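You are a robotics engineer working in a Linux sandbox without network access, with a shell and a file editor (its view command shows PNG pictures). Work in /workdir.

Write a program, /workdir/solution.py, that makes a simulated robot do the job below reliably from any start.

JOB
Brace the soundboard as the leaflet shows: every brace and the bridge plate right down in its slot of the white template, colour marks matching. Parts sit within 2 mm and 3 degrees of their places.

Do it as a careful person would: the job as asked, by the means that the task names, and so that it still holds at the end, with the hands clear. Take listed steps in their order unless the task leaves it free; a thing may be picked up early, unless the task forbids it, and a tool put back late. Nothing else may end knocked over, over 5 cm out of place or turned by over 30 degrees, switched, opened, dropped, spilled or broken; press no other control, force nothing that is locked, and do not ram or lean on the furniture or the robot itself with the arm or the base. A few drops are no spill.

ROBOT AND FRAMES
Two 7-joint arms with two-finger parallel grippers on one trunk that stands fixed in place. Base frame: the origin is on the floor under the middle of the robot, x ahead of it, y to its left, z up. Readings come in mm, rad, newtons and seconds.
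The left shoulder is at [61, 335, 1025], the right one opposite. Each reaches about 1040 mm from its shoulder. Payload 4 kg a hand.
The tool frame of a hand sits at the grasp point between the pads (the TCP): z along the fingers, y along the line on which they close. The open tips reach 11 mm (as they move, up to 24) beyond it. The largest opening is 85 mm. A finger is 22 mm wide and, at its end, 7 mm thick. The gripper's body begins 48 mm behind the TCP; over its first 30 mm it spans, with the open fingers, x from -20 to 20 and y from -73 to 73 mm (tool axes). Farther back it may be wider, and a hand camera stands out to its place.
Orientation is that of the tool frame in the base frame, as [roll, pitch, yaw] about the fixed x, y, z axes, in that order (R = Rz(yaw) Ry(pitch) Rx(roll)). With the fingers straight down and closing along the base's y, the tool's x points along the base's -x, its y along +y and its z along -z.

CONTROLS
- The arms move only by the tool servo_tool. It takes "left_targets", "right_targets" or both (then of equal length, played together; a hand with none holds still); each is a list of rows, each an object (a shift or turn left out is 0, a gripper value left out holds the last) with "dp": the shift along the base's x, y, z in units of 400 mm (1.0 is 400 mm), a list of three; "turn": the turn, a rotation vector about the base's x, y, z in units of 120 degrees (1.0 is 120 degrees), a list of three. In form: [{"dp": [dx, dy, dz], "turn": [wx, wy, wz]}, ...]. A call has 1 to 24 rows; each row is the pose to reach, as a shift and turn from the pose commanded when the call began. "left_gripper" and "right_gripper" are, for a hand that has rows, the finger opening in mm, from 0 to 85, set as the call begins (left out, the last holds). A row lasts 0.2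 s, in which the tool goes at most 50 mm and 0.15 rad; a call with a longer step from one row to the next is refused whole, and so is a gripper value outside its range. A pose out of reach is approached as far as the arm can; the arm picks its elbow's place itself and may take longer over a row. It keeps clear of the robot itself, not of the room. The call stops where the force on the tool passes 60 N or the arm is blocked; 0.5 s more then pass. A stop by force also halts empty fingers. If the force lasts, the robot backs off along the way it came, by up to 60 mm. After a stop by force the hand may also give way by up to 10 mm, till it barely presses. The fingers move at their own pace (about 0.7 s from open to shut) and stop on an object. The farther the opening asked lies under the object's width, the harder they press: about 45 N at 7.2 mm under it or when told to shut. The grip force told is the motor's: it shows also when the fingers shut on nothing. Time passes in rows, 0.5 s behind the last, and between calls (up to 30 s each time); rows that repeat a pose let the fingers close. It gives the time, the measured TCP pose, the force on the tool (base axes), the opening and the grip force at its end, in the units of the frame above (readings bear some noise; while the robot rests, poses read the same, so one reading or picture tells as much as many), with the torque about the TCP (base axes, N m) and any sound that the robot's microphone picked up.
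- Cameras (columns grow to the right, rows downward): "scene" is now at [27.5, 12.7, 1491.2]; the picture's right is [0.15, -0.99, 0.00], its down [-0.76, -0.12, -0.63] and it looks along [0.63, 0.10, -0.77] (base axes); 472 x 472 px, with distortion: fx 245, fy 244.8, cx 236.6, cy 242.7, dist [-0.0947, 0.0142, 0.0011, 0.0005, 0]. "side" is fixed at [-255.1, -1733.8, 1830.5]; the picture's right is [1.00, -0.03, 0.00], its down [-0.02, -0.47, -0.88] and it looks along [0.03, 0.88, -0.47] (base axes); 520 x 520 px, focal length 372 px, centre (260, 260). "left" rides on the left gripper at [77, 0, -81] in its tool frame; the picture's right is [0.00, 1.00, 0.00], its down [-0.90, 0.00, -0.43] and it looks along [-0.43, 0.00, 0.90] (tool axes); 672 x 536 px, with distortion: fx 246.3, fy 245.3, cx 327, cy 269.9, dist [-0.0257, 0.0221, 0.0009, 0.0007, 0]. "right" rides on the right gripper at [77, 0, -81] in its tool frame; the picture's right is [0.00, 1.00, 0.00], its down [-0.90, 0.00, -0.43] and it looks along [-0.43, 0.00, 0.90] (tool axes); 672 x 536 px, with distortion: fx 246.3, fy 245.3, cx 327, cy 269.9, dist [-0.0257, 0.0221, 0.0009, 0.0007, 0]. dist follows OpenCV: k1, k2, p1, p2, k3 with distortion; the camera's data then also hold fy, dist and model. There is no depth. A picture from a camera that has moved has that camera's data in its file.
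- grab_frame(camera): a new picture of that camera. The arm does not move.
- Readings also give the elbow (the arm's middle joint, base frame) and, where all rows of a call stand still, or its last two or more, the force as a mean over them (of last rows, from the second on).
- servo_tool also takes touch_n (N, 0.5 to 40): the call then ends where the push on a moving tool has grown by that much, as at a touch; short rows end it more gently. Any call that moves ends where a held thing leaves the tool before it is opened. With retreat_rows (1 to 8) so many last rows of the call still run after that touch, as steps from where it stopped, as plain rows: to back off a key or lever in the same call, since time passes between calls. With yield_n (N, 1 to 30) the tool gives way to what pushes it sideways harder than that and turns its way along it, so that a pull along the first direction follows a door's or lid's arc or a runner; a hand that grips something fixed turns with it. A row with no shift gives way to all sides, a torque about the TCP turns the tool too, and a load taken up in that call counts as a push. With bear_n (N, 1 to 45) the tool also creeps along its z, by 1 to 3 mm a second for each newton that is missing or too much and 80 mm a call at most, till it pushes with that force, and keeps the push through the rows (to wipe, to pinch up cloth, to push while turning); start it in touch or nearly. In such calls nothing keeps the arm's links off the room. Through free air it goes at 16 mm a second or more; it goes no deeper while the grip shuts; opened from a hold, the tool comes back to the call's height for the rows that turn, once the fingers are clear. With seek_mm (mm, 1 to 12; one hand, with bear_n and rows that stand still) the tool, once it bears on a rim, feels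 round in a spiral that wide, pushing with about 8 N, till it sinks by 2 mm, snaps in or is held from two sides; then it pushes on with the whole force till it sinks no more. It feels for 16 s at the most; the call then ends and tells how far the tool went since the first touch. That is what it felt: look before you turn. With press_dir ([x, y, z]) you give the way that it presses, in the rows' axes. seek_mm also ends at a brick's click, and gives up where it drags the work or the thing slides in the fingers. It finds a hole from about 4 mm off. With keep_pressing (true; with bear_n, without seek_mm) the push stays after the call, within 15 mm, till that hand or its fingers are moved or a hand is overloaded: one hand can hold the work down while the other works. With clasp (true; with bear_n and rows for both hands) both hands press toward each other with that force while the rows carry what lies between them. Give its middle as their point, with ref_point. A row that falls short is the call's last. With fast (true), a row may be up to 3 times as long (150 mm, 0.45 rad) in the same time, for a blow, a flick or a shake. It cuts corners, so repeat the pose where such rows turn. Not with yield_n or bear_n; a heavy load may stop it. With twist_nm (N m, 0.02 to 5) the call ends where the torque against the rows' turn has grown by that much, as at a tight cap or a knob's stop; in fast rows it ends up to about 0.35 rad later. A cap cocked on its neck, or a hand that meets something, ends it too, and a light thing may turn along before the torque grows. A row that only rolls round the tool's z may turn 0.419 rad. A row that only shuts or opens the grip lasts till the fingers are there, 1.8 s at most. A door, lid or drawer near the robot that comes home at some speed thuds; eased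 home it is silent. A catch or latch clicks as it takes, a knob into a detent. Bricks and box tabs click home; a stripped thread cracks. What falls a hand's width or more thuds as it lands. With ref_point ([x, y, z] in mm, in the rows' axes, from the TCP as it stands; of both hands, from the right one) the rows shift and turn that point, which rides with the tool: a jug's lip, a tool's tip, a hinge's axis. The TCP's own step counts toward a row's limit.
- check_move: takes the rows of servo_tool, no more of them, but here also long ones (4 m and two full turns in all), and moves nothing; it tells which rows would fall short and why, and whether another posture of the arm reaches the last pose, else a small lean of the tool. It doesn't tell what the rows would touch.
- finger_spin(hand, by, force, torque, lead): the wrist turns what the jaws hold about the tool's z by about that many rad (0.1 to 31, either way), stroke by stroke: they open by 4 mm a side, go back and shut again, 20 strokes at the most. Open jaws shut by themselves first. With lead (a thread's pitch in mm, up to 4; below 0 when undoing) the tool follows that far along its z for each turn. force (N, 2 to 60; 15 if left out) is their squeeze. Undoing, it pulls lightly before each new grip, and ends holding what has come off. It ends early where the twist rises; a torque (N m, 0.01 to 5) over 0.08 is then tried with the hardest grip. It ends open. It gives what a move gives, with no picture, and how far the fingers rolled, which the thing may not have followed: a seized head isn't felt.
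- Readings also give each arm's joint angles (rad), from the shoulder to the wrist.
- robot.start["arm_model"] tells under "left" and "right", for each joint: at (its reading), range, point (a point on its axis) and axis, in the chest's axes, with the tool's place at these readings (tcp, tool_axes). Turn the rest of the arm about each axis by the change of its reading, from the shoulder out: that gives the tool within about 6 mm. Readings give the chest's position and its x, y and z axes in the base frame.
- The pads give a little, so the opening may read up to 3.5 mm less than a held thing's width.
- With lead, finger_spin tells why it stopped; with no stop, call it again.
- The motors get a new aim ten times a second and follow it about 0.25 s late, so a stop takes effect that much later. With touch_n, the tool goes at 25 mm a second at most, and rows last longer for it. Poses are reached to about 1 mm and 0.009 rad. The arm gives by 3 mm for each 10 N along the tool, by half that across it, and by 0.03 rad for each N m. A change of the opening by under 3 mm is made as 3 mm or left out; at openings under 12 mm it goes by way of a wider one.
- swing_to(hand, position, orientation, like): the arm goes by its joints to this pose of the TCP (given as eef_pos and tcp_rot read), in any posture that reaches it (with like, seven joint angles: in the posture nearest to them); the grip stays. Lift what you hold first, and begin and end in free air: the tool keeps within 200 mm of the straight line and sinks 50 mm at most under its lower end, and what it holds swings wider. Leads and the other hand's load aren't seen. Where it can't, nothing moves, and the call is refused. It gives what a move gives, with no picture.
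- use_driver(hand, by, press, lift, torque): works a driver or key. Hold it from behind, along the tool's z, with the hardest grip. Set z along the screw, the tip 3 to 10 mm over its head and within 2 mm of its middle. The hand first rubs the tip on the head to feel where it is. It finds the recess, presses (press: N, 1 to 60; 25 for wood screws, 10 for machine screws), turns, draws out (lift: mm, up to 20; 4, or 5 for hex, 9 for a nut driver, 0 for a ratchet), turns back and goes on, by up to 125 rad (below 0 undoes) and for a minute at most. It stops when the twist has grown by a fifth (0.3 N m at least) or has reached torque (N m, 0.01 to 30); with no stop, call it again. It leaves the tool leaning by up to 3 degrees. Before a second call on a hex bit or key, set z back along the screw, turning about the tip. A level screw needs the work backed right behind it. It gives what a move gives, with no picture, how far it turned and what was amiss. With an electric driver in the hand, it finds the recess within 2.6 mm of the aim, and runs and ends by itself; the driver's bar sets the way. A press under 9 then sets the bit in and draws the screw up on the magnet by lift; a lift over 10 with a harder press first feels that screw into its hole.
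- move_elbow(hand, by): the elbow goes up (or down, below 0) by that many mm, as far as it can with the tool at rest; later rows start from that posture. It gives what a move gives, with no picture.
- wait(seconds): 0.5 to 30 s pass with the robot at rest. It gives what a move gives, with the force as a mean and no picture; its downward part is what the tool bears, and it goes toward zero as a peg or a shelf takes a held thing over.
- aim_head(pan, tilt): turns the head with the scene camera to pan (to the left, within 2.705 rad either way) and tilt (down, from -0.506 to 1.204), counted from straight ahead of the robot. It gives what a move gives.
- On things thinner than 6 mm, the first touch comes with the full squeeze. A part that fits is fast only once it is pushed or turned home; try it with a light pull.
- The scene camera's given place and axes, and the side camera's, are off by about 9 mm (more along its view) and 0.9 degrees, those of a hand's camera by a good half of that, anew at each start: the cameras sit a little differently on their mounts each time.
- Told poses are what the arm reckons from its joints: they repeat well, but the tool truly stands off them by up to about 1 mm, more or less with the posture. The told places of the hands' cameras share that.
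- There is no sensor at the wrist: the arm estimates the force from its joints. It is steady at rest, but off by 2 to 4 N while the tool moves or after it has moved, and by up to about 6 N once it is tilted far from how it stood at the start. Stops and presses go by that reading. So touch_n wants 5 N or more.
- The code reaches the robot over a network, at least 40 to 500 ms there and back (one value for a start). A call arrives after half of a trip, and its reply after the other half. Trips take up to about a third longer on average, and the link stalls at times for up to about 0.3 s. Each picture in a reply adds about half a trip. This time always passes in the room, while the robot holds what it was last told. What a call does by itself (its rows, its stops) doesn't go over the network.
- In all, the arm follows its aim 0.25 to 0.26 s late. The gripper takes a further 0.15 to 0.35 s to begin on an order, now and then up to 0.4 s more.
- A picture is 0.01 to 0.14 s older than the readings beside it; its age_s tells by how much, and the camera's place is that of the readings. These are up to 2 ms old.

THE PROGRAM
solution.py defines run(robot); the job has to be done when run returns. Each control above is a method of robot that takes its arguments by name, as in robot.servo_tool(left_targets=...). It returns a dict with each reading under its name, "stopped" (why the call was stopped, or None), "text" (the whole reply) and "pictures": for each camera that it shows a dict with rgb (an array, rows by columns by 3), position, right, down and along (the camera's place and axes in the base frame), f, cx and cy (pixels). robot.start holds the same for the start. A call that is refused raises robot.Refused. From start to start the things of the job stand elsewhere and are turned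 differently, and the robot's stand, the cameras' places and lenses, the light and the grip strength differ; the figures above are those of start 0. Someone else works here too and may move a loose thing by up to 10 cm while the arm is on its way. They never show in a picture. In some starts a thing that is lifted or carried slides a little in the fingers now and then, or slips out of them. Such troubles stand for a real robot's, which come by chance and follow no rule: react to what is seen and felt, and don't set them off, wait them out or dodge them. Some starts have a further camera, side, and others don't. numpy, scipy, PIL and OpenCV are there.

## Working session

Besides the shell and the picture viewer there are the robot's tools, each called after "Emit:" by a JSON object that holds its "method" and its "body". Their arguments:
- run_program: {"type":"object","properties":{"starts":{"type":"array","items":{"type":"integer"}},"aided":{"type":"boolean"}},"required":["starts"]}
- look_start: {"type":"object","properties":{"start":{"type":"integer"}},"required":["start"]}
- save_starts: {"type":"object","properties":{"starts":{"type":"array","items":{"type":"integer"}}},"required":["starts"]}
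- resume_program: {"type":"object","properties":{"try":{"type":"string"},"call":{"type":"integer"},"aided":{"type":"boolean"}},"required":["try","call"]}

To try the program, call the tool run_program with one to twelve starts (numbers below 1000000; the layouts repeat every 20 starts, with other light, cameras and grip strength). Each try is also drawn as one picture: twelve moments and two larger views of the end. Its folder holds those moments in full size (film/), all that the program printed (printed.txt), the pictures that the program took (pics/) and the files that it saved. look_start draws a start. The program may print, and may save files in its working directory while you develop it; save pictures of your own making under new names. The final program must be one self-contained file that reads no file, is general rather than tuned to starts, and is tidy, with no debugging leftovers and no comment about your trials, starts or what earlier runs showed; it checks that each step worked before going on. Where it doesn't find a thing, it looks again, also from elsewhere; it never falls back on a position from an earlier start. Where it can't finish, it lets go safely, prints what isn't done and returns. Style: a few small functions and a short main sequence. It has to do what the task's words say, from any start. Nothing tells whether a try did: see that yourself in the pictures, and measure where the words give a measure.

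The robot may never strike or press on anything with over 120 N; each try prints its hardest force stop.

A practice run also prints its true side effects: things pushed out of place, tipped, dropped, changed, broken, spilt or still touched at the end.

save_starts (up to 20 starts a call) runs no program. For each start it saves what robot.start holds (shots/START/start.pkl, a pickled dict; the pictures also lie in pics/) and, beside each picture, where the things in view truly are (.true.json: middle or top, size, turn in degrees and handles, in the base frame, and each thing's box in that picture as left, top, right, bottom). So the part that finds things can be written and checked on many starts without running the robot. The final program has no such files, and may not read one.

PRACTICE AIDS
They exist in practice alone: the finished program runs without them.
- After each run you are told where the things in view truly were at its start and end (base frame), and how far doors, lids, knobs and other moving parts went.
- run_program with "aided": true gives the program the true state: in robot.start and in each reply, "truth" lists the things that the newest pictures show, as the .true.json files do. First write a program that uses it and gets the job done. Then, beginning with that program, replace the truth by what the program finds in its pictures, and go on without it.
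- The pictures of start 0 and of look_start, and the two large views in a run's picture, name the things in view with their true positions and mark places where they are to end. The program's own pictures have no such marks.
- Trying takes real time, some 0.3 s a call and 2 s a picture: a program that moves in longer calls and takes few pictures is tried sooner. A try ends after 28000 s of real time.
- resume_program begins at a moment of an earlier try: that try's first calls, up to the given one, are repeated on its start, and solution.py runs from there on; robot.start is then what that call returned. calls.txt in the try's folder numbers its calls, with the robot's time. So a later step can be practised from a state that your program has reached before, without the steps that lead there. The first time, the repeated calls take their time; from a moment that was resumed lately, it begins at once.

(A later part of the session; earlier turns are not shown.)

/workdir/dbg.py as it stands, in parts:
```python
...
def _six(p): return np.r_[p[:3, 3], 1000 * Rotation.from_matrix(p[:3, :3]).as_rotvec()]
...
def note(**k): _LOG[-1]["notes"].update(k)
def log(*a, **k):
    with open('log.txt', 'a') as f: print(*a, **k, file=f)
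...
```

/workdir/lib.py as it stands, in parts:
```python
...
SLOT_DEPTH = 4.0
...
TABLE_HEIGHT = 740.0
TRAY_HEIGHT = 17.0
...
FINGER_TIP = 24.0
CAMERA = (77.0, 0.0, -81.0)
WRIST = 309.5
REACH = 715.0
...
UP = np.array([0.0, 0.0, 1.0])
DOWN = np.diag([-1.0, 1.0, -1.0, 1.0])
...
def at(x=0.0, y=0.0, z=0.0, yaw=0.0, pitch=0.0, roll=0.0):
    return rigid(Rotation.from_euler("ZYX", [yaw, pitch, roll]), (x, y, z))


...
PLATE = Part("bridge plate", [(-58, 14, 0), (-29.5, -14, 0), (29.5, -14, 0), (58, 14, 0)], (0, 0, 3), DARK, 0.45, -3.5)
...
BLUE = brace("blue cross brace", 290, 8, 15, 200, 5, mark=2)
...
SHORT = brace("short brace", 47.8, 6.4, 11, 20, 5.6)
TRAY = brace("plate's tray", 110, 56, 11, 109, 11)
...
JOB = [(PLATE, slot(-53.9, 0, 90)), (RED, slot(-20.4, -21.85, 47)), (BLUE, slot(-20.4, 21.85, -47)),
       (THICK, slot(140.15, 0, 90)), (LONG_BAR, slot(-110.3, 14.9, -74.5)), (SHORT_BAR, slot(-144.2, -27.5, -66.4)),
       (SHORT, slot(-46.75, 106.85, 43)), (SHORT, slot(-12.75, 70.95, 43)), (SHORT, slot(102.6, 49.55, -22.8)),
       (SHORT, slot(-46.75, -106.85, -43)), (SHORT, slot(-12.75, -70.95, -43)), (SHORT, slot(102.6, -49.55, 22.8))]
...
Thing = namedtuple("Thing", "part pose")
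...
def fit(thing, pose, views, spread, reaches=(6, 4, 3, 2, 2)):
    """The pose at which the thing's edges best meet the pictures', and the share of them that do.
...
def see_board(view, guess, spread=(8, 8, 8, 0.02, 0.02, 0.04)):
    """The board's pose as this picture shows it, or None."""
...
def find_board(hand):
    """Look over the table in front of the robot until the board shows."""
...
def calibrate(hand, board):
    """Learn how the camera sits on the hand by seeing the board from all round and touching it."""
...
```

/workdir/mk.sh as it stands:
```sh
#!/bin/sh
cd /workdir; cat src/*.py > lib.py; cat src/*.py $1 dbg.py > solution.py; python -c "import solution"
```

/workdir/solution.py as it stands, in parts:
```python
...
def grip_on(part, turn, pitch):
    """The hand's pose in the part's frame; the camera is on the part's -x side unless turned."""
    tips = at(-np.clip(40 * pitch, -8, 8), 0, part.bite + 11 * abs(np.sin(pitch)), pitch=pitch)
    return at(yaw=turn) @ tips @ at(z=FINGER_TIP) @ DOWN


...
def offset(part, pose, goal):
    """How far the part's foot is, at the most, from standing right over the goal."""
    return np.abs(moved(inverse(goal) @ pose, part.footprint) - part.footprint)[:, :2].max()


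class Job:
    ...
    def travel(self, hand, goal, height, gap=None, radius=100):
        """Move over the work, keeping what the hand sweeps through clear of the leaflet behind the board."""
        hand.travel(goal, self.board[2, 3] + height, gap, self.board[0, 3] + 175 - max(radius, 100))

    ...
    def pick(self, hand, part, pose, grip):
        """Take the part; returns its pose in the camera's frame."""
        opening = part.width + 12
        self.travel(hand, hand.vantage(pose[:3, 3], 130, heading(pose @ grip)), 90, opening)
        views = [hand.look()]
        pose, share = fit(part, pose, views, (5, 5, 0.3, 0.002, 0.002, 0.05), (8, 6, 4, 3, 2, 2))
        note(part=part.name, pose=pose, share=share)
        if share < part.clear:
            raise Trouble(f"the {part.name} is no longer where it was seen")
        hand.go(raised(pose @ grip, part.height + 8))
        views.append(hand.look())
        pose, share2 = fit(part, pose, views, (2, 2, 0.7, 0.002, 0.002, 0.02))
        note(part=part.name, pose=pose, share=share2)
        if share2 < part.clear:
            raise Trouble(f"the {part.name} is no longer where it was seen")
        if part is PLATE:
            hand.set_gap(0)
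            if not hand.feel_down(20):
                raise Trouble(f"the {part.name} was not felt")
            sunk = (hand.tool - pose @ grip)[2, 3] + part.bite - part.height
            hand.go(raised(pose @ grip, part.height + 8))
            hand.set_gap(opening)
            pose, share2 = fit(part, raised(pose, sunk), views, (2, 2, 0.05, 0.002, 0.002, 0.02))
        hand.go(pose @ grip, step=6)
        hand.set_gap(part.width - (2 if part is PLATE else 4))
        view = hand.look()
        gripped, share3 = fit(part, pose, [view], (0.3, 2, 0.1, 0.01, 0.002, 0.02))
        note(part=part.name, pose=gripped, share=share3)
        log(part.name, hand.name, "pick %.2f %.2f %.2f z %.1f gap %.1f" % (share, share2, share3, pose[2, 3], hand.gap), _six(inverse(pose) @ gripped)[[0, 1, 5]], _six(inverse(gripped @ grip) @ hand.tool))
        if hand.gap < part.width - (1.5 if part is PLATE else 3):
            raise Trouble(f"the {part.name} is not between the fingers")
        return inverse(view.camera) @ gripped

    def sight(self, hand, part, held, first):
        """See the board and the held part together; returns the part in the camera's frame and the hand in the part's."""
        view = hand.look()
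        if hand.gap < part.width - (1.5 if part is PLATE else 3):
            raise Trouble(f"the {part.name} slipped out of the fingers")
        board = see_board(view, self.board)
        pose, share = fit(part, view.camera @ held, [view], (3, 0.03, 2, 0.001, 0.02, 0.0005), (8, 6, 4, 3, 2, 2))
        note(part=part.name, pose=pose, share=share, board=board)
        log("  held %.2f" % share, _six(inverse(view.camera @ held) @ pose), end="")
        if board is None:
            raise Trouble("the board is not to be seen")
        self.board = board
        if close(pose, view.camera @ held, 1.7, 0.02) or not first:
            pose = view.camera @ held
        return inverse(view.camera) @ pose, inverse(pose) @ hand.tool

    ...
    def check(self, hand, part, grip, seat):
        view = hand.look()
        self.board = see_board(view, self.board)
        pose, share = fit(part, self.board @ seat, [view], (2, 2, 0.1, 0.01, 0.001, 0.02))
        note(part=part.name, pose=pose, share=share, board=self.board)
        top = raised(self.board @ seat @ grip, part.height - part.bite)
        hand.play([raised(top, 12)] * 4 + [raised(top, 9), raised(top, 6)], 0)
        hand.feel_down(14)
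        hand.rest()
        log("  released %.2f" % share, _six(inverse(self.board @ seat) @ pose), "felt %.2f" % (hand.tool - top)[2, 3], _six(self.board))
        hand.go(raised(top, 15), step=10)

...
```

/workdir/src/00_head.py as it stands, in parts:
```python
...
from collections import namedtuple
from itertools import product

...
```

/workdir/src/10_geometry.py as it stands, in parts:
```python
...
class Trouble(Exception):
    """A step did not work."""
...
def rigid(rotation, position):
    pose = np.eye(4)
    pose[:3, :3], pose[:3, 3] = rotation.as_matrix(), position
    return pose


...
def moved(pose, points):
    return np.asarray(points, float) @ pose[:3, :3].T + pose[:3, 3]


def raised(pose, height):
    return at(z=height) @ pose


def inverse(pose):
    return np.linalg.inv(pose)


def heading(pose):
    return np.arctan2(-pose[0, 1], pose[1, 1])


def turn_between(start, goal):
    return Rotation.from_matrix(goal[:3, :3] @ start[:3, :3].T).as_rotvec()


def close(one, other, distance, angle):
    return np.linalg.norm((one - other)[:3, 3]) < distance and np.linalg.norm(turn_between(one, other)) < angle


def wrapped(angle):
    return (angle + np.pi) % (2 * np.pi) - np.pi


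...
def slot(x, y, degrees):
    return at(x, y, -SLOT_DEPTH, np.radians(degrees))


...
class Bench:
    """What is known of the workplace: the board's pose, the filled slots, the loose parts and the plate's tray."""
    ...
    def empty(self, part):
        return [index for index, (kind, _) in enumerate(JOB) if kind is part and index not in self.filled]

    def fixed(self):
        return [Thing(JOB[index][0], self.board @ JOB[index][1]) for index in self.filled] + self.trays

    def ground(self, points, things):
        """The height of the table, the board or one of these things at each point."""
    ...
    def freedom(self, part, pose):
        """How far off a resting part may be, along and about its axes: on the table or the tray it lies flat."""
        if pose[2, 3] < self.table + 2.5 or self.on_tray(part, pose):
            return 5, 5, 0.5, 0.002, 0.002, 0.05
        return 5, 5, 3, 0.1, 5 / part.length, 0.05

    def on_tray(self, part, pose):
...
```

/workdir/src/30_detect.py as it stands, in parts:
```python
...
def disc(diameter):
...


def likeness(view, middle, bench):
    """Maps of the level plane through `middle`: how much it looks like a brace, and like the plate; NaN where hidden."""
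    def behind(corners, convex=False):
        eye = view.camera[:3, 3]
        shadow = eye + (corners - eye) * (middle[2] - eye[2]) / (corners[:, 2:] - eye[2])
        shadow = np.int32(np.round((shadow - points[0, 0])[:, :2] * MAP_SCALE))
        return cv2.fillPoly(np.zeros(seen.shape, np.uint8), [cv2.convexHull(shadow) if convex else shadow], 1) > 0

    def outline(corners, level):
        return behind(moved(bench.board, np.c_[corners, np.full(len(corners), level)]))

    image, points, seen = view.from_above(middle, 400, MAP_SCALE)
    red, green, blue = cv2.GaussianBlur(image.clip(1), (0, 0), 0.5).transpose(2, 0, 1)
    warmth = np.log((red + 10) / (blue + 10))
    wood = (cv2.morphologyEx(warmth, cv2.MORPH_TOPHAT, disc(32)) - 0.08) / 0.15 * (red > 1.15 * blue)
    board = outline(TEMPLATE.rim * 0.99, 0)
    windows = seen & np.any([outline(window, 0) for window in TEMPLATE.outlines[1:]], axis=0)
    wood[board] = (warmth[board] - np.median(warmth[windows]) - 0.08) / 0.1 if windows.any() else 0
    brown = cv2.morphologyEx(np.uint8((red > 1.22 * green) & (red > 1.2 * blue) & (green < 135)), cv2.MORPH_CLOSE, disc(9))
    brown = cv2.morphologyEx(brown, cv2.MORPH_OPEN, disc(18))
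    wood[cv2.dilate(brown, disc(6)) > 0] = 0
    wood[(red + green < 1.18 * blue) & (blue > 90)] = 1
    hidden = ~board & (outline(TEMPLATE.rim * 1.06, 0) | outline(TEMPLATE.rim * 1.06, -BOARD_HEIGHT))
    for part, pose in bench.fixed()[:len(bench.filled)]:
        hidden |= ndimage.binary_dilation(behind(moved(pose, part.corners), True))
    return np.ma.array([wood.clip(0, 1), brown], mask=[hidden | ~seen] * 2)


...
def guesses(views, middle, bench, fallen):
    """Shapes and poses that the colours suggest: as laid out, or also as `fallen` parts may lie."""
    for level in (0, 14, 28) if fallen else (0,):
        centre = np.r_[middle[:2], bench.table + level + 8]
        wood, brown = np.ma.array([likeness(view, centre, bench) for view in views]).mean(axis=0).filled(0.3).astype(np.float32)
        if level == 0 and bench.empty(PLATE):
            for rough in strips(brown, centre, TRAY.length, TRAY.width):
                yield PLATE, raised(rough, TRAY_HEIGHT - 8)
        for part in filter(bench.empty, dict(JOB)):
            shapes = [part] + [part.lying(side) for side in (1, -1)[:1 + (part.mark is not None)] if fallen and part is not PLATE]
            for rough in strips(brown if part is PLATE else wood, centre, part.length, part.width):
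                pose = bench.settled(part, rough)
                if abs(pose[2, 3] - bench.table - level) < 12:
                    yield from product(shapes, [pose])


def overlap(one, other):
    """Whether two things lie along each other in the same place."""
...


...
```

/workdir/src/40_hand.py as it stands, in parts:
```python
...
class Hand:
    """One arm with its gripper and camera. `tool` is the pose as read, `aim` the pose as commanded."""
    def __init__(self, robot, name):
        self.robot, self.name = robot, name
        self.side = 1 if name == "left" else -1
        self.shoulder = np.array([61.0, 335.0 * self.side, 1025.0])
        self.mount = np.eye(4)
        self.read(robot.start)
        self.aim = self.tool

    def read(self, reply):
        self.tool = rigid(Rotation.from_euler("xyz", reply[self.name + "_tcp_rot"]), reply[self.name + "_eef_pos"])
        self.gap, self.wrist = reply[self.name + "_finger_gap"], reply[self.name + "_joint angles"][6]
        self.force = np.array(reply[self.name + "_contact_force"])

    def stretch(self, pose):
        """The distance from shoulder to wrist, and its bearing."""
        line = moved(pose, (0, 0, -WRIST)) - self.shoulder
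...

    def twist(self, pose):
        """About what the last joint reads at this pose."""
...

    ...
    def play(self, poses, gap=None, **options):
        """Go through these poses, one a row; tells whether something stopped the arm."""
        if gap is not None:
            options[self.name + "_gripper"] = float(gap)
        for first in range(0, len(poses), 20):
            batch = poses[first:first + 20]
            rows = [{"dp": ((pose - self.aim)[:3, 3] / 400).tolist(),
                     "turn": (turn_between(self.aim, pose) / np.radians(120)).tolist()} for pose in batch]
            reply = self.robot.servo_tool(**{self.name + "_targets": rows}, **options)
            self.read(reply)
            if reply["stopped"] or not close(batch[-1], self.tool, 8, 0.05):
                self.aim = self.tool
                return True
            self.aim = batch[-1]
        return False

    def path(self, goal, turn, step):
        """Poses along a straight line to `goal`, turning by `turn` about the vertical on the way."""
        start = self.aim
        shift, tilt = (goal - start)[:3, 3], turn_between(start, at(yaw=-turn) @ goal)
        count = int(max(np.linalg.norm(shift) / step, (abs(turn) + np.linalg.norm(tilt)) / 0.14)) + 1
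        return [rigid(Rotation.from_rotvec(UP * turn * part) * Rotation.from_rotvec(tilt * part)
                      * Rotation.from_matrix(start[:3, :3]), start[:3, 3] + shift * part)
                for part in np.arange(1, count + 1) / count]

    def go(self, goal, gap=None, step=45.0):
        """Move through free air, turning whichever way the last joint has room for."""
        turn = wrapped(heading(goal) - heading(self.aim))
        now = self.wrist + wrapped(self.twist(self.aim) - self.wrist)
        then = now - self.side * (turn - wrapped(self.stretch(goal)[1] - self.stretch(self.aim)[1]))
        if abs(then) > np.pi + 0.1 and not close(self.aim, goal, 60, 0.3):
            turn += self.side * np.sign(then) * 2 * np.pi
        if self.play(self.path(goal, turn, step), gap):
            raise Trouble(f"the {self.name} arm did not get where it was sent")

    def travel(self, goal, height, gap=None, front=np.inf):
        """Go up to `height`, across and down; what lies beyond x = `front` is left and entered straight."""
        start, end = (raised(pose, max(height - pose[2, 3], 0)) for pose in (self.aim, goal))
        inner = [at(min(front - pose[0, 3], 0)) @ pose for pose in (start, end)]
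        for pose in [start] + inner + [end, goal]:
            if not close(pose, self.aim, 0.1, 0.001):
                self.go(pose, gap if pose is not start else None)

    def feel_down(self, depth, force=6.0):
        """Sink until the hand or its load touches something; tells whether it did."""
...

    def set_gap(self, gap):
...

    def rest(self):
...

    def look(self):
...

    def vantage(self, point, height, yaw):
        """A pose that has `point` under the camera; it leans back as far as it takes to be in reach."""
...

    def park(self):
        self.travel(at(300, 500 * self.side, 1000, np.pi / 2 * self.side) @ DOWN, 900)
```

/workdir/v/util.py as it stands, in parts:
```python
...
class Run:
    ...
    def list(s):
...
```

```bash
cd /workdir && python - <<'E'
s=open('src/30_detect.py').read()
s=s.replace("np.ma.array([wood.clip(0, 1), brown]","np.ma.array([cv2.morphologyEx(wood.clip(0, 1), cv2.MORPH_OPEN, disc(5)), brown]")
open('src/30_detect.py','w').write(s)

s=open('src/40_hand.py').read()
s=s.replace('''        self.read(robot.start)
        self.aim = self.tool
''','''        self.read(robot.start)
        self.aim, self.posture = self.tool, self.joints
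''')
s=s.replace('''        self.gap, self.wrist = reply[self.name + "_finger_gap"], reply[self.name + "_joint angles"][6]
        self.force = np.array(reply[self.name + "_contact_force"])
''','''        self.gap, self.squeeze = reply[self.name + "_finger_gap"], reply[self.name + "_grasp_force"]
        self.joints = list(reply[self.name + "_joint angles"])
''')
a=s.index('    def path(self'); b=s.index('    def travel(self')
s=s[:a]+'''    def path(self, goal, turn, step):
        """Poses along a line to `goal`, turning by `turn` about the vertical; it bends where it leaves the reach."""
        start, poses = self.aim, []
        shift, tilt = (goal - start)[:3, 3], turn_between(start, at(yaw=-turn) @ goal)
        swing = 2 * WRIST * (abs(turn) * np.linalg.norm(start[:2, 2]) + np.linalg.norm(tilt))
        count = int(max((np.linalg.norm(shift) + swing) / step, (abs(turn) + np.linalg.norm(tilt)) / 0.14)) + 1
        for part in np.arange(1, count + 1) / count:
            pose = rigid(Rotation.from_rotvec(UP * turn * part) * Rotation.from_rotvec(tilt * part)
                         * Rotation.from_matrix(start[:3, :3]), start[:3, 3] + shift * part)
            length, bearing = self.stretch(pose)
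            excess = max(length - max(REACH, self.stretch(start)[0], self.stretch(goal)[0]), 0)
            poses.append(at(-excess * np.cos(bearing), -excess * np.sin(bearing)) @ pose)
        return poses

    def go(self, goal, gap=None, step=45.0):
        """Move through free air, turning whichever way the last joint has room for."""
        turn = wrapped(heading(goal) - heading(self.aim))
        now = self.joints[6] + wrapped(self.twist(self.aim) - self.joints[6])
        then = now - self.side * (turn - wrapped(self.stretch(goal)[1] - self.stretch(self.aim)[1]))
        if abs(then) > np.pi + 0.1 and not close(self.aim, goal, 60, 0.3):
            turn += self.side * np.sign(then) * 2 * np.pi
        stop = self.play(self.path(goal, turn, step), gap)
        if stop:
            raise Trouble(f"the {self.name} arm stopped: {stop}")

'''+s[b:]
s=s.replace('''tells whether something stopped the arm."""''','''tells what stopped the arm, if anything."""''')
s=s.replace('''                self.aim = self.tool
                return True
            self.aim = batch[-1]
        return False
''','''                self.aim = self.tool
                return reply["stopped"] or "it fell short"
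            self.aim = batch[-1]
        return None
''')
s=s[:s.index('    def park(self')]+'''    def let_go(self):
        """Set down whatever the hand holds, and lift the hand off the work."""
        self.rest()
        self.aim = self.tool
        if self.squeeze > 1.5 and self.gap > 2:
            self.feel_down(max(self.tool[2, 3] - TABLE_HEIGHT - FINGER_TIP, 1))
            self.set_gap(self.gap + 12)
        self.play(self.path(raised(self.aim, 40), 0.0, 20))

    def park(self):
        """Wait high up beside the work, in the posture that the arm started in."""
        goal = at(400, 560 * self.side, 1010, np.pi / 2 * self.side) @ DOWN
        with suppress(Trouble):
            self.travel(goal, 930)
        if not close(self.tool, goal, 10, 0.1) or self.joints[1] < 0.1 or abs(self.joints[2]) > 1.3:
            angles = Rotation.from_matrix(goal[:3, :3]).as_euler("xyz")
            self.read(self.robot.swing_to(hand=self.name, position=goal[:3, 3].tolist(), orientation=angles.tolist(),
                                          like=self.posture))
            self.aim = goal
'''
open('src/40_hand.py','w').write(s)
h=open('src/00_head.py').read().replace('from itertools','from contextlib import suppress\nfrom itertools'); open('src/00_head.py','w').write(h)
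E
cat > src/60_job.py <<'E'


# ---------------------------------------------------------------- planning a grip

Grip = namedtuple("Grip", "cost hand tool opening")


def tips_on(part, along=0.0, turn=0.0, pitch=0.0):
    """The hand's pose in the part's frame; the camera is on the part's -x side unless turned."""
    tips = at(-np.clip(40 * pitch, -8, 8), 0, part.bite + 11 * abs(np.sin(pitch)), pitch=pitch)
    return at(along, yaw=turn) @ tips @ at(z=FINGER_TIP) @ DOWN


def headroom(bench, things, tool, opening):
    """By how much the fingers, opened that far, clear what is under them."""
    points = [(x, side * (opening / 2 + y), FINGER_TIP - back)
              for x, side, (y, back) in product((-11, -5.5, 0, 5.5, 11), (1, -1), ((0, 0), (3.5, 0), (7, 0), (11, 10), (16, 22)))]
    points = moved(tool, points)
    return (points[:, 2] - bench.ground(points, things)).min()


def grips(bench, hand, thing, offsets):
    """The grips, at these offsets along the part, with which the hand reaches it and has room for its fingers."""
    part, pose = thing
    others = bench.fixed() + [other for other in bench.loose if other is not thing]
    for along, turn, pitch in product(offsets, (0, np.pi), np.radians(np.arange(-40, 46, 5))):
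        tool = tips_on(part, along, turn, pitch)
        if hand.reaches(pose @ tool):
            ahead = moved(pose @ tool, CAMERA)[0] - bench.board[0, 3]
            cost = 400 * abs(pitch) + 3 * max(ahead - 130, 0) + abs(along) + 0.5 * hand.stretch(pose @ tool)[0]
            for slack in (12, 6):
                lift = max(0.6 - headroom(bench, others, pose @ tool, part.width + slack), 0)
                if part.bite + lift < part.height - (2 if part is PLATE else 3.5):
                    yield Grip(cost + 30 * lift + 60 * (slack < 12), hand, raised(tool, lift), part.width + slack)


def insertions(bench, hands, thing):
    """The ways to take a part that stands properly straight to an empty slot: cost, grip, slot number and seat."""
    part, pose = thing
    if part is not PLATE and (part is not part.kind or pose[2, 3] > bench.table + 2.5):
        return
    for hand, other in (hands, hands[::-1]):
        for grip in grips(bench, hand, thing, [0]):
            for index, turn in product(bench.empty(part), (0, np.pi) if part.mark is None and part is not PLATE else (0,)):
                seat = JOB[index][1] @ at(yaw=turn)
                there, camera = bench.board @ seat @ grip.tool, moved(grip.tool, CAMERA)
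                if hand.reaches(there) and (part.mark is None or camera[0] < 0):
                    outside = np.linalg.norm(moved(seat, camera)[:2])
                    yield grip.cost + 0.3 * outside - 0.4 * other.stretch(bench.board @ seat @ DOWN)[0], grip, index, seat


def free_spots(bench, part):
    """Places on the table beside the board where the part can stand well clear of everything."""
    around = list(product(np.linspace(-0.5, 0.5, 31) * (part.length + 40), np.arange(-25, 26, 5), [0]))
    for x, y, yaw in product((-140, -70, 0, 70), range(-400, 401, 20), (0, np.pi / 2)):
        pose = at(bench.board[0, 3] + x, bench.board[1, 3] + y, bench.table, yaw)
        points = moved(pose, around)
        inside = np.abs(points[:, :2] - bench.board[:2, 3]).max(axis=0) < (190, 440)
        if inside.all() and bench.ground(points, bench.fixed() + bench.loose).max() < bench.table + 1:
            yield pose


def offset(part, pose, goal):
    """How far the part's foot is, at the most, from standing right over the goal."""
    return np.abs(moved(inverse(goal) @ pose, part.footprint) - part.footprint)[:, :2].max()


# ---------------------------------------------------------------- the job

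class Job:
    """Both hands at the bench; `hand` is the one at work."""

    def __init__(self, robot):
        self.hands = Hand(robot, "right"), Hand(robot, "left")
        self.hand, self.bench = self.hands[0], None

    def other(self):
        return self.hands[self.hand is self.hands[0]]

    def use(self, hand):
        self.hand = hand
        self.other().park()

    def travel(self, goal, height, gap=None, radius=100):
        """Move over the work, keeping what the hand sweeps through clear of the leaflet behind the board."""
        board = self.bench.board
        self.hand.travel(goal, board[2, 3] + height, gap, board[0, 3] + 175 - max(radius, 100))

    def get_ready(self):
        for hand in self.hands:
            self.use(hand)
            board = calibrate(hand, self.bench.board if self.bench else find_board(hand))
            self.bench = self.bench or Bench(board)
            self.survey(board[:3, 3] + (30, 350 * hand.side + 15, 0), 270, False)

    def survey(self, middle, height, fallen):
        """Look at the bench around this point, and note afresh the loose parts there."""
        bench = self.bench
        middle = np.array([min(middle[0], bench.board[0, 3] + 40), middle[1], bench.table])
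        self.use(min(self.hands, key=lambda hand: np.linalg.norm(middle - hand.shoulder) - 150 * (hand is self.hand)))
        hand, views = self.hand, []
        for ahead, aside in ((50, 20), (-50, 20), (0, -50))[:2 + fallen]:
            hand.travel(hand.vantage(middle + (ahead, aside * hand.side, 0), height, np.pi / 2 * hand.side), 900, gap=0)
            views.append(hand.look())
        things = spot(views, middle, bench, fallen)
        note(things=[(t.part.name, t.part.frame, t.pose) for t in things], middle=middle, board=bench.board, filled=list(bench.filled), trays=[t.pose for t in bench.trays])
        log("survey", hand.name, middle, [(t.part.name[:7] + "" + "~" * (t.part is not t.part.kind), *t.pose[:3, 3].round().astype(int).tolist()) for t in things])
        bench.loose = things + [old for old in bench.loose if np.linalg.norm(old.pose[:3, 3] - middle) > 200
                                and not any(overlap(old, new) or old.part.kind is new.part.kind is not SHORT for new in things)]
        bench.trays = [Thing(TRAY, raised(pose, -TRAY_HEIGHT)) for part, pose in things if bench.on_tray(part, pose)] or bench.trays

    def find(self, part):
        """The loose parts of this kind; where some are missing it searches, first where the hand was last."""
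        bench = self.bench
        areas = [(self.hand.tool[:3, 3], 210), (bench.board[:3, 3], 240)]
        areas += [(bench.board[:3, 3] + (x, y * side, 0), height) for x, y, height in ((30, 350, 270), (-90, 230, 200))
                  for side in (self.hand.side, -self.hand.side)]
        while len(things := [one for one in bench.loose if one.part.kind is part]) < len(bench.empty(part)) and areas:
            self.survey(*areas.pop(0), True)
        if not things:
            raise Trouble(f"the {part.name} was not found")
        return things

    def locate(self, thing, grip):
        """Look at the part from ever closer; returns its pose, with the open fingers right over it."""
        (part, pose), hand, views = thing, self.hand, []
        spread = np.array(self.bench.freedom(part, pose))
        self.travel(hand.vantage(pose[:3, 3], 130, heading(pose @ grip.tool)), 90, grip.opening)
        for scale, reaches in ((1, (8, 6, 4, 3, 2, 2)), (0.5, (6, 4, 3, 2, 2))):
            views.append(hand.look())
            pose, share = fit(part, pose, views, spread * scale, reaches)
            note(part=part.name, frame=part.frame, pose=pose, share=share)
            log("  see %.2f" % share, _six(inverse(thing.pose) @ pose), end="")
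            if share < part.clear:
                raise Trouble(f"the {part.name} is no longer where it was seen")
            hand.go(raised(pose @ grip.tool, part.height + 12))
        if part is PLATE:
            hand.set_gap(0)
            if not hand.feel_down(25):
                raise Trouble(f"the {part.name} was not felt")
            felt = (hand.tool - pose @ grip.tool)[2, 3] + fingertip(grip.tool) - part.height
            hand.go(raised(pose @ grip.tool, part.height + 12))
            hand.set_gap(grip.opening)
            pose = fit(part, raised(pose, felt), views, spread * (0.5, 0.5, 0.02, 0.5, 0.5, 0.5))[0]
        return pose

    def pick(self, thing, grip):
        """Take the part; returns the hand's pose in the part's frame."""
        self.use(grip.hand)
        part, hand = thing.part, self.hand
        self.bench.loose = [one for one in self.bench.loose if one is not thing]
        pose = self.locate(thing, grip)
        hand.go(pose @ grip.tool, step=6)
        hand.set_gap(part.width - 4)
        view = hand.look()
        check_grip(hand, part)
        gripped, share = fit(part, pose, [view], (0.3, 2, 0.1, 0.01, 0.002, 0.02))
        note(part=part.name, frame=part.frame, pose=gripped, share=share)
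        log("\n ", part.name, hand.name, "grip %.2f z %.1f gap %.1f F %.0f" % (share, pose[2, 3], hand.gap, hand.squeeze), _six(inverse(pose) @ gripped)[[0, 1, 5]], _six(inverse(gripped @ grip.tool) @ hand.tool))
        return inverse(gripped) @ hand.tool

    def hover(self, part, held, seat):
        """Bring the held part close over its slot; returns `held` as it is now, for the part may have slid."""
        hand, bench = self.hand, self.bench
        for _ in range(3):
            goal = bench.board @ seat
            self.travel(raised(goal @ held, SLOT_DEPTH + 20), held[2, 3] + 20, radius=part.length / 2)
            view = self.sight_board()
            if close(goal, bench.board @ seat, 5, 0.03):
                break
        check_grip(hand, part)
        expected = hand.tool @ inverse(held)
        pose, share = fit(part, expected, [view], (3, 0.03, 2, 0.001, 0.02, 0.0005), (8, 6, 4, 3, 2, 2))
        note(part=part.name, frame=part.frame, pose=pose, share=share)
        log("  held %.2f" % share, _six(inverse(expected) @ pose))
        if not close(pose, expected, 1.7, 0.02):
            held = inverse(pose) @ hand.tool
        height = max(6.5 if part is BLUE else 3, 1.5 - fingertip(held))
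        hand.go(raised(bench.board @ seat @ held, SLOT_DEPTH + height), step=6)
        self.sight_board()
        return held

    def sight_board(self):
        view = self.hand.look()
        board = see_board(view, self.bench.board)
        note(board=board)
        if board is None:
            raise Trouble("the board is not to be seen")
        self.bench.board = board
        return view

    def lower_plate(self, held, goal):
        """Steer the plate right over its slot, as low as the fingertips allow; it drops in when they open."""
        hand, height = self.hand, SLOT_DEPTH + 1 - min(fingertip(held), 0)
        aim = raised(goal @ held, height)
        for _ in range(12):
            hand.play([goal @ at(1, 1, 2, 0.02) @ inverse(goal) @ aim] * 2 + [aim])
            hand.rest()
            error = inverse(goal) @ hand.tool @ inverse(held)
            log("   plate", _six(error))
            if offset(PLATE, error, np.eye(4)) < 0.35:
                break
            aim = goal @ at(-0.6 * error[0, 3], -0.6 * error[1, 3], 0, -0.6 * heading(error)) @ inverse(goal) @ aim

    def lower_brace(self, part, held, goal):
        """Set the brace down, and feel about with it until it sinks into the slot."""
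        hand = self.hand
        hand.play(hand.path(raised(goal @ held, -3), wrapped(heading(goal @ held) - heading(hand.aim)), 1.5), touch_n=12)
        for along, across in ((1.8, 1.2), (2.6, 1.5), (3.4, 1.8)):
            hand.rest()
            height = (inverse(goal) @ hand.tool @ inverse(held))[2, 3]
            log("   down", _six(inverse(goal) @ hand.tool @ inverse(held)))
            if height < max(SLOT_DEPTH - fingertip(held), 0) + 1.3:
                break
            hand.play([goal @ at(along * np.sin(0.66 * row), across * np.sin(1.65 * row), height - 5,
                                 across / (part.length / 2) * np.sin(0.99 * row)) @ held for row in range(20)])

    def press_home(self, part, held, seat):
        """Press on the released part with the shut fingers, rubbing it in if need be, and feel that it is right down."""
        hand = self.hand
        hand.go(raised(self.bench.board @ seat @ held, part.height - fingertip(held) + 15), step=10)
        view = self.sight_board()
        goal = self.bench.board @ seat
        pose, share = fit(part, goal, [view], (2, 2, 0.1, 0.01, 0.001, 0.02))
        note(part=part.name, frame=part.frame, pose=pose, share=share)
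        top = at(-moved(held, (0, 0, FINGER_TIP))[0], 0, part.height - fingertip(held)) @ held
        hand.play([raised(goal @ top, 12)] * 4, 0)
        for along, across in ((2, 1.2), (3.5, 2.5), (0, 0)):
            hand.go(raised(goal @ top, 7), step=4)
            touched = hand.feel_down(14)
            hand.rest()
            height = (hand.tool - goal @ top)[2, 3]
            log("  released %.2f" % share, _six(inverse(goal) @ pose), "felt %.2f" % height)
            if not touched or height < 0.9 or height > 5 or not along:
                break
            hand.play([goal @ at(along * np.sin(0.66 * row), across * np.sin(1.65 * row) * (part is PLATE), height - 2.5) @ top
                       for row in range(20)])
        hand.go(raised(goal @ top, 15), step=10)
        if not touched or not -2.5 < height < 0.9:
            raise Trouble(f"the {part.name} is not right down in its slot")

    def insert(self, thing, grip, index, seat):
        part = thing.part
        held = self.hover(part, self.pick(thing, grip), seat)
        if part is PLATE:
            self.lower_plate(held, self.bench.board @ seat)
        else:
            self.lower_brace(part, held, self.bench.board @ seat)
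        self.hand.set_gap(part.width + 7)
        self.press_home(part, held, seat)
        self.bench.filled.append(index)

    def hand_over(self, shape, held):
        """Pass a brace that was taken on its side to the other hand, which gets it the right way up."""
        part, giver, taker = shape.kind, self.hand, self.other()
        held = inverse(shape.frame) @ held
        side, along = np.sign(held[1, 3]), held[0, 3]
        pose = at(*self.bench.board[:3, 3] + (-20, 0, 60), np.pi * (side != giver.side), roll=side * np.pi / 4)
        taken = tips_on(part, along - 26 * np.sign(along), np.pi * (side == giver.side))
        self.travel(pose @ held, 85, radius=part.length / 2)
        taker.travel(pose @ raised(taken, 120), 900, part.width + 14)
        taker.go(pose @ raised(taken, 30), step=20)
        taker.look()
        taker.go(pose @ taken, step=8)
        taker.set_gap(part.width - 4)
        taker.look()
        check_grip(taker, part)
        giver.set_gap(shape.width + 14)
        giver.go(giver.aim @ at(z=-100), step=15)
        self.use(taker)
        return taken

    def lay_out(self, thing):
        """Stand a part that is not fit to go straight to its slot on a free spot of the table."""
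        bench, shape, part = self.bench, thing.part, thing.part.kind
        offsets = [x for x in range(-104, 105, 13) if abs(x) < shape.roof[0, 0] + 4 and (x or shape is part)]
        options = [grip for hand in self.hands for grip in grips(bench, hand, thing, offsets)]
        if not options:
            return self.drag(thing)
        held = self.pick(thing, min(options, key=lambda grip: grip.cost))
        self.hand.go(raised(self.hand.aim, 25))
        if shape is not part:
            held = self.hand_over(shape, held)
        spots = [spot @ at(yaw=turn) for spot in free_spots(bench, part) for turn in (0, np.pi)]
        spots.sort(key=lambda spot: np.linalg.norm((spot - self.hand.aim)[:3, 3]) + 40 * abs(self.hand.twist(spot @ held)))
        for spot in spots:
            if self.hand.reaches(spot @ held) and any(insertions(bench, self.hands, Thing(part, spot))):
                self.travel(raised(spot @ held, 10), held[2, 3] + 30, radius=part.length / 2)
                self.hand.feel_down(20)
                self.hand.set_gap(part.width + 12)
                self.hand.go(raised(self.hand.aim, 30))
                log("  laid out", spot[:3, 3])
                return bench.loose.append(Thing(part, spot))
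        raise Trouble(f"there is no free place for the {part.name}")

    def drag(self, thing):
        raise Trouble("no room")

    def fit_part(self, part):
        """Put one part of this kind into a slot, whatever has to be set right first."""
        for _ in range(10):
            try:
                plans = {}
                for thing in self.find(part):
                    plan = min(insertions(self.bench, self.hands, thing), key=lambda plan: plan[0], default=None)
                    if plan is None:
                        self.lay_out(thing)
                        break
                    plans[plan[0] - 100 * (plan[1].hand is self.hand)] = thing, *plan[1:]
                else:
                    return self.insert(*plans[min(plans)])
            except Trouble as trouble:
                print(f"{part.name}: {trouble}")
                log("TROUBLE", trouble)
                self.hand.let_go()
        raise Trouble(f"the {part.name} would not go in")


def fingertip(held):
    """How high the lower corner of the fingertips is in the held part's frame."""
    return moved(held, [(-11, 0, FINGER_TIP), (11, 0, FINGER_TIP)])[:, 2].min()


def check_grip(hand, part):
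    if not -3.2 < hand.gap - part.width < 2:
        raise Trouble(f"the {part.name} is not between the fingers")


def run(robot):
    job = Job(robot)
    job.get_ready()
    for part, _ in JOB:
        job.fit_part(part)
    for hand in job.hands:
        hand.park()
E
./mk.sh && grep -h "pick" runs/015_*/log.txt | awk '{for(i=1;i<=NF;i++) if($i=="gap") print $1,$2,$(i+1)}' | sort | awk '{k=$1" "$2; a[k]=a[k]" "$3} END{for(k in a) print k,a[k]}'
```

```text
blue cross  7.9 8.0 8.0
long tone  6.9 6.9
short brace  6.3 6.3 6.3 6.3 6.3 6.3 6.4 6.4 6.4
bridge plate  27.9 27.9 28.0 28.0 28.1 28.1
thick upper  11.9 12.0
short tone  6.9 6.9
red cross  7.9 8.0 8.0
```

```bash
cd /workdir && python - <<'E'
s=open('src/60_job.py').read()
s=s.replace("top = at(-moved(held, (0, 0, FINGER_TIP))[0], 0, part.height - fingertip(held)) @ held","top = raised(held, part.height - fingertip(held))")
s=s.replace("if not -3.2 < hand.gap - part.width < 2:","if not -2.5 < hand.gap - part.width < 1.5:")
open('src/60_job.py','w').write(s)
E
./mk.sh
```

```text
(no output)
```

Emit:
{"method": "run_program", "body": {"starts": [43,50,52,44], "aided": true}}

```text
start 43: the program ran to its end; ended at 968 s after 601 calls; force stops 0; side effects: none; picture: runs/019_start43/film.png
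truly, at the start (base frame, mm): red-marked cross brace middle [411.0, 359.0, 747.0], turned 3.0 degrees; blue-marked cross brace middle [429.0, -166.0, 747.0], turned -4.0 degrees; thick upper brace middle [424.0, -222.0, 748.0], turned -8.0 degrees; long tone bar middle [661.0, 476.0, 747.0], turned -161.0 degrees; short tone bar middle [335.0, 460.0, 747.0], turned 111.0 degrees; short brace middle [631.0, 330.0, 745.0], turned -1.0 degrees; short brace middle [413.0, 472.0, 745.0], turned -28.0 degrees; short brace middle [594.0, 408.0, 745.0], turned -26.0 degrees; short brace middle [422.0, -319.0, 745.0], turned 2.0 degrees; short brace middle [323.0, -301.0, 745.0], turned 141.0 degrees; short brace middle [523.0, -303.0, 745.0], turned 6.0 degrees; rosewood bridge plate middle [691.0, -257.0, 759.0], turned 36.0 degrees; spruce soundboard middle [452.0, 91.0, 754.0], turned -90.0 degrees; wing nut middle [457.0, 722.0, 759.0], turned -48.0 degrees; wing nut middle [502.0, 722.0, 759.0], turned -48.0 degrees; brass locating pin middle [550.0, 752.0, 766.0], turned -90.0 degrees
truly, at the end (base frame, mm): red-marked cross brace middle [430.0, 103.0, 770.0], turned -43.0 degrees; blue-marked cross brace middle [474.0, 103.0, 770.0], turned -137.0 degrees; thick upper brace middle [452.0, -58.0, 771.0], turned 0.0 degrees; long tone bar middle [468.0, 193.0, 769.0], turned -165.0 degrees; short tone bar middle [424.0, 227.0, 769.0], turned 24.0 degrees; short brace middle [402.0, -20.0, 768.0], turned -67.0 degrees; short brace middle [381.0, 95.0, 768.0], turned 47.0 degrees; short brace middle [345.0, 129.0, 768.0], turned -133.0 degrees; short brace middle [523.0, 95.0, 768.0], turned -47.0 degrees; short brace middle [501.0, -20.0, 768.0], turned -113.0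 degrees; rosewood bridge plate middle [452.0, 136.0, 764.0], turned -90.0 degrees; blue fret eraser middle [547.0, -630.0, 752.0], turned -97.0 degrees; wing nut middle [457.0, 722.0, 759.0], turned -48.0 degrees; wing nut middle [502.0, 722.0, 759.0], turned -48.0 degrees; brass slide middle [567.0, -715.0, 769.0], turned -90.0 degrees; wing nut middle [457.0, 780.0, 759.0], turned -70.0 degrees
blue cross brace: the blue cross brace is not right down in its slot
thick upper brace: the right arm stopped: stopped in row 11 (right hand): the held thing left the tool; the commanded pose is now the measured one
short brace: the short brace is not between the fingers
short brace: the short brace is not between the fingers

start 50: the program ran to its end; ended at 1348 s after 816 calls; force stops 0; side effects: none; picture: runs/019_start50/film.png
truly, at the start (base frame, mm): red-marked cross brace middle [707.0, 355.0, 747.0], turned -2.0 degrees; blue-marked cross brace middle [595.0, -142.0, 747.0], turned -1.0 degrees; thick upper brace middle [539.0, -223.0, 748.0], turned -1.0 degrees; long tone bar middle [539.0, 539.0, 747.0], turned -59.0 degrees; short tone bar middle [526.0, 423.0, 747.0], turned -10.0 degrees; short brace middle [638.0, 455.0, 745.0], turned -2.0 degrees; short brace middle [690.0, 472.0, 745.0], turned 90.0 degrees; short brace middle [726.0, 397.0, 745.0], turned 29.0 degrees; short brace middle [482.0, -268.0, 745.0], turned -3.0 degrees; short brace middle [443.0, -310.0, 745.0], turned 159.0 degrees; short brace middle [481.0, -180.0, 745.0], turned -21.0 degrees; rosewood bridge plate middle [840.0, -249.0, 759.0], turned -29.0 degrees; spruce soundboard middle [602.0, 91.0, 754.0], turned -90.0 degrees; wing nut middle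 [607.0, 722.0, 759.0], turned -48.0 degrees
truly, at the end (base frame, mm): red-marked cross brace middle [580.0, 103.0, 770.0], turned -43.0 degrees; blue-marked cross brace middle [624.0, 103.0, 770.0], turned -137.0 degrees; thick upper brace middle [601.0, -58.0, 771.0], turned 180.0 degrees; long tone bar middle [616.0, 193.0, 769.0], turned -164.0 degrees; short tone bar middle [574.0, 226.0, 769.0], turned -156.0 degrees; short brace middle [672.0, 95.0, 768.0], turned -47.0 degrees; short brace middle [495.0, 129.0, 768.0], turned -133.0 degrees; short brace middle [552.0, -20.0, 768.0], turned -67.0 degrees; short brace middle [531.0, 96.0, 768.0], turned 47.0 degrees; rosewood bridge plate middle [602.0, 136.0, 764.0], turned -90.0 degrees; wing nut middle [607.0, 722.0, 759.0], turned -48.0 degrees; wing nut middle [652.0, 722.0, 759.0], turned -48.0 degrees; wing nut middle [607.0, 780.0, 759.0], turned -70.0 degrees; blue fret eraser middle [697.0, -630.0, 752.0], turned -97.0 degrees; wing nut middle [652.0, 780.0, 759.0], turned -70.0 degrees; brass slide middle [717.0, -715.0, 769.0], turned -90.0 degrees
blue cross brace: the blue cross brace is no longer where it was seen
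blue cross brace: the right arm stopped: it fell short
blue cross brace: the blue cross brace was not found
blue cross brace: the blue cross brace was not found
blue cross brace: the blue cross brace was not found
blue cross brace: the blue cross brace was not found

start 52: the program ran to its end; ended at 815 s after 471 calls; force stops 0; side effects: none; picture: runs/019_start52/film.png
truly, at the start (base frame, mm): red-marked cross brace middle [588.0, 332.0, 747.0], turned 1.0 degrees; blue-marked cross brace middle [575.0, -178.0, 747.0], turned 3.0 degrees; thick upper brace middle [558.0, -219.0, 748.0], turned 0.0 degrees; long tone bar middle [606.0, 383.0, 747.0], turned 3.0 degrees; short tone bar middle [511.0, 468.0, 747.0], turned 160.0 degrees; short brace middle [783.0, 404.0, 745.0], turned 113.0 degrees; short brace middle [838.0, 464.0, 745.0], turned -125.0 degrees; short brace middle [656.0, 465.0, 745.0], turned 84.0 degrees; short brace middle [510.0, -311.0, 745.0], turned -29.0 degrees; short brace middle [431.0, -290.0, 745.0], turned -22.0 degrees; short brace middle [654.0, -316.0, 745.0], turned 25.0 degrees; rosewood bridge plate middle [822.0, -279.0, 759.0], turned -29.0 degrees; wing nut middle [607.0, 722.0, 759.0], turned -48.0 degrees; spruce soundboard middle [602.0, 91.0, 754.0], turned -90.0 degrees; wing nut middle [652.0, 722.0, 759.0], turned -48.0 degrees; wing nut middle [607.0, 780.0, 759.0], turned -70.0 degrees
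truly, at the end (base frame, mm): red-marked cross brace middle [580.0, 102.0, 770.0], turned -43.0 degrees; blue-marked cross brace middle [624.0, 102.0, 770.0], turned -137.0 degrees; thick upper brace middle [602.0, -58.0, 771.0], turned 0.0 degrees; long tone bar middle [616.0, 192.0, 769.0], turned 15.0 degrees; short tone bar middle [574.0, 226.0, 769.0], turned 24.0 degrees; short brace middle [495.0, 130.0, 768.0], turned 47.0 degrees; short brace middle [552.0, -20.0, 768.0], turned 113.0 degrees; short brace middle [530.0, 94.0, 768.0], turned 47.0 degrees; rosewood bridge plate middle [602.0, 136.0, 764.0], turned -90.0 degrees; wing nut middle [607.0, 722.0, 759.0], turned -48.0 degrees; wing nut middle [652.0, 722.0, 759.0], turned -48.0 degrees; wing nut middle [607.0, 780.0, 759.0], turned -70.0 degrees; blue fret eraser middle [697.0, -630.0, 752.0], turned -97.0 degrees; wing nut middle [652.0, 780.0, 759.0], turned -70.0 degrees; brass slide middle [717.0, -715.0, 769.0], turned -90.0 degrees; wing nut board middle [652.0, 780.0, 750.0], turned -90.0 degrees
red cross brace: the red cross brace is no longer where it was seen

start 44: the program ran to its end; ended at 422 s after 201 calls; force stops 0; side effects: none; picture: runs/019_start44/film.png
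truly, at the start (base frame, mm): red-marked cross brace middle [569.0, 303.0, 747.0], turned -5.0 degrees; blue-marked cross brace middle [600.0, -191.0, 747.0], turned 0.0 degrees; thick upper brace middle [556.0, -255.0, 748.0], turned -12.0 degrees; long tone bar middle [508.0, 392.0, 747.0], turned -146.0 degrees; short tone bar middle [496.0, 480.0, 747.0], turned -166.0 degrees; short brace middle [795.0, 310.0, 745.0], turned 12.0 degrees; short brace middle [687.0, 383.0, 745.0], turned -101.0 degrees; short brace middle [810.0, 397.0, 745.0], turned 56.0 degrees; short brace middle [588.0, -367.0, 745.0], turned -10.0 degrees; short brace middle [464.0, -321.0, 745.0], turned -120.0 degrees; short brace middle [620.0, -319.0, 745.0], turned 37.0 degrees; rosewood bridge plate middle [719.0, -306.0, 759.0], turned 5.0 degrees; spruce soundboard middle [602.0, 41.0, 754.0], turned -90.0 degrees; bridge plate rest middle [719.0, -306.0, 748.0], turned -85.0 degrees; leaflet middle [894.0, -80.0, 873.0], turned -94.0 degrees; wing nut middle [607.0, 672.0, 759.0], turned -48.0 degrees
truly, at the end (base frame, mm): red-marked cross brace middle [569.0, 303.0, 747.0], turned -5.0 degrees; blue-marked cross brace middle [600.0, -191.0, 747.0], turned 0.0 degrees; thick upper brace middle [556.0, -255.0, 748.0], turned -12.0 degrees; long tone bar middle [508.0, 392.0, 747.0], turned -146.0 degrees; short tone bar middle [496.0, 480.0, 747.0], turned -166.0 degrees; short brace middle [795.0, 310.0, 745.0], turned 12.0 degrees; short brace middle [687.0, 383.0, 745.0], turned -101.0 degrees; short brace middle [810.0, 397.0, 745.0], turned 56.0 degrees; short brace middle [588.0, -367.0, 745.0], turned -10.0 degrees; short brace middle [464.0, -321.0, 745.0],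 turned -120.0 degrees; short brace middle [620.0, -319.0, 745.0], turned 37.0 degrees; rosewood bridge plate middle [601.0, 86.0, 764.0], turned -90.0 degrees; spruce soundboard middle [602.0, 41.0, 754.0], turned -90.0 degrees; wing nut middle [607.0, 672.0, 759.0], turned -48.0 degrees; wing nut middle [607.0, 730.0, 759.0], turned -70.0 degrees; wing nut middle [652.0, 672.0, 759.0], turned -48.0 degrees
bridge plate: the right arm stopped: stopped in row 14 (right hand): the held thing left the tool; the commanded pose is now the measured one
bridge plate: the bridge plate is not between the fingers
bridge plate: the bridge plate was not found
bridge plate: no room
bridge plate: no room
bridge plate: no room
bridge plate: no room
bridge plate: no room
bridge plate: no room
bridge plate: no room
Traceback (most recent call last):
  File "solution.py", line 1042, in run
    try: _run(_Proxy(robot))
         ~~~~^^^^^^^^^^^^^^^
  File "solution.py", line 1000, in run
    job.fit_part(part)
    ~~~~~~~~~~~~^^^^^^
  File "solution.py", line 983, in fit_part
    raise Trouble(f"the {part.name} would not go in")
<run_path>.Trouble: the bridge plate would not go in
```

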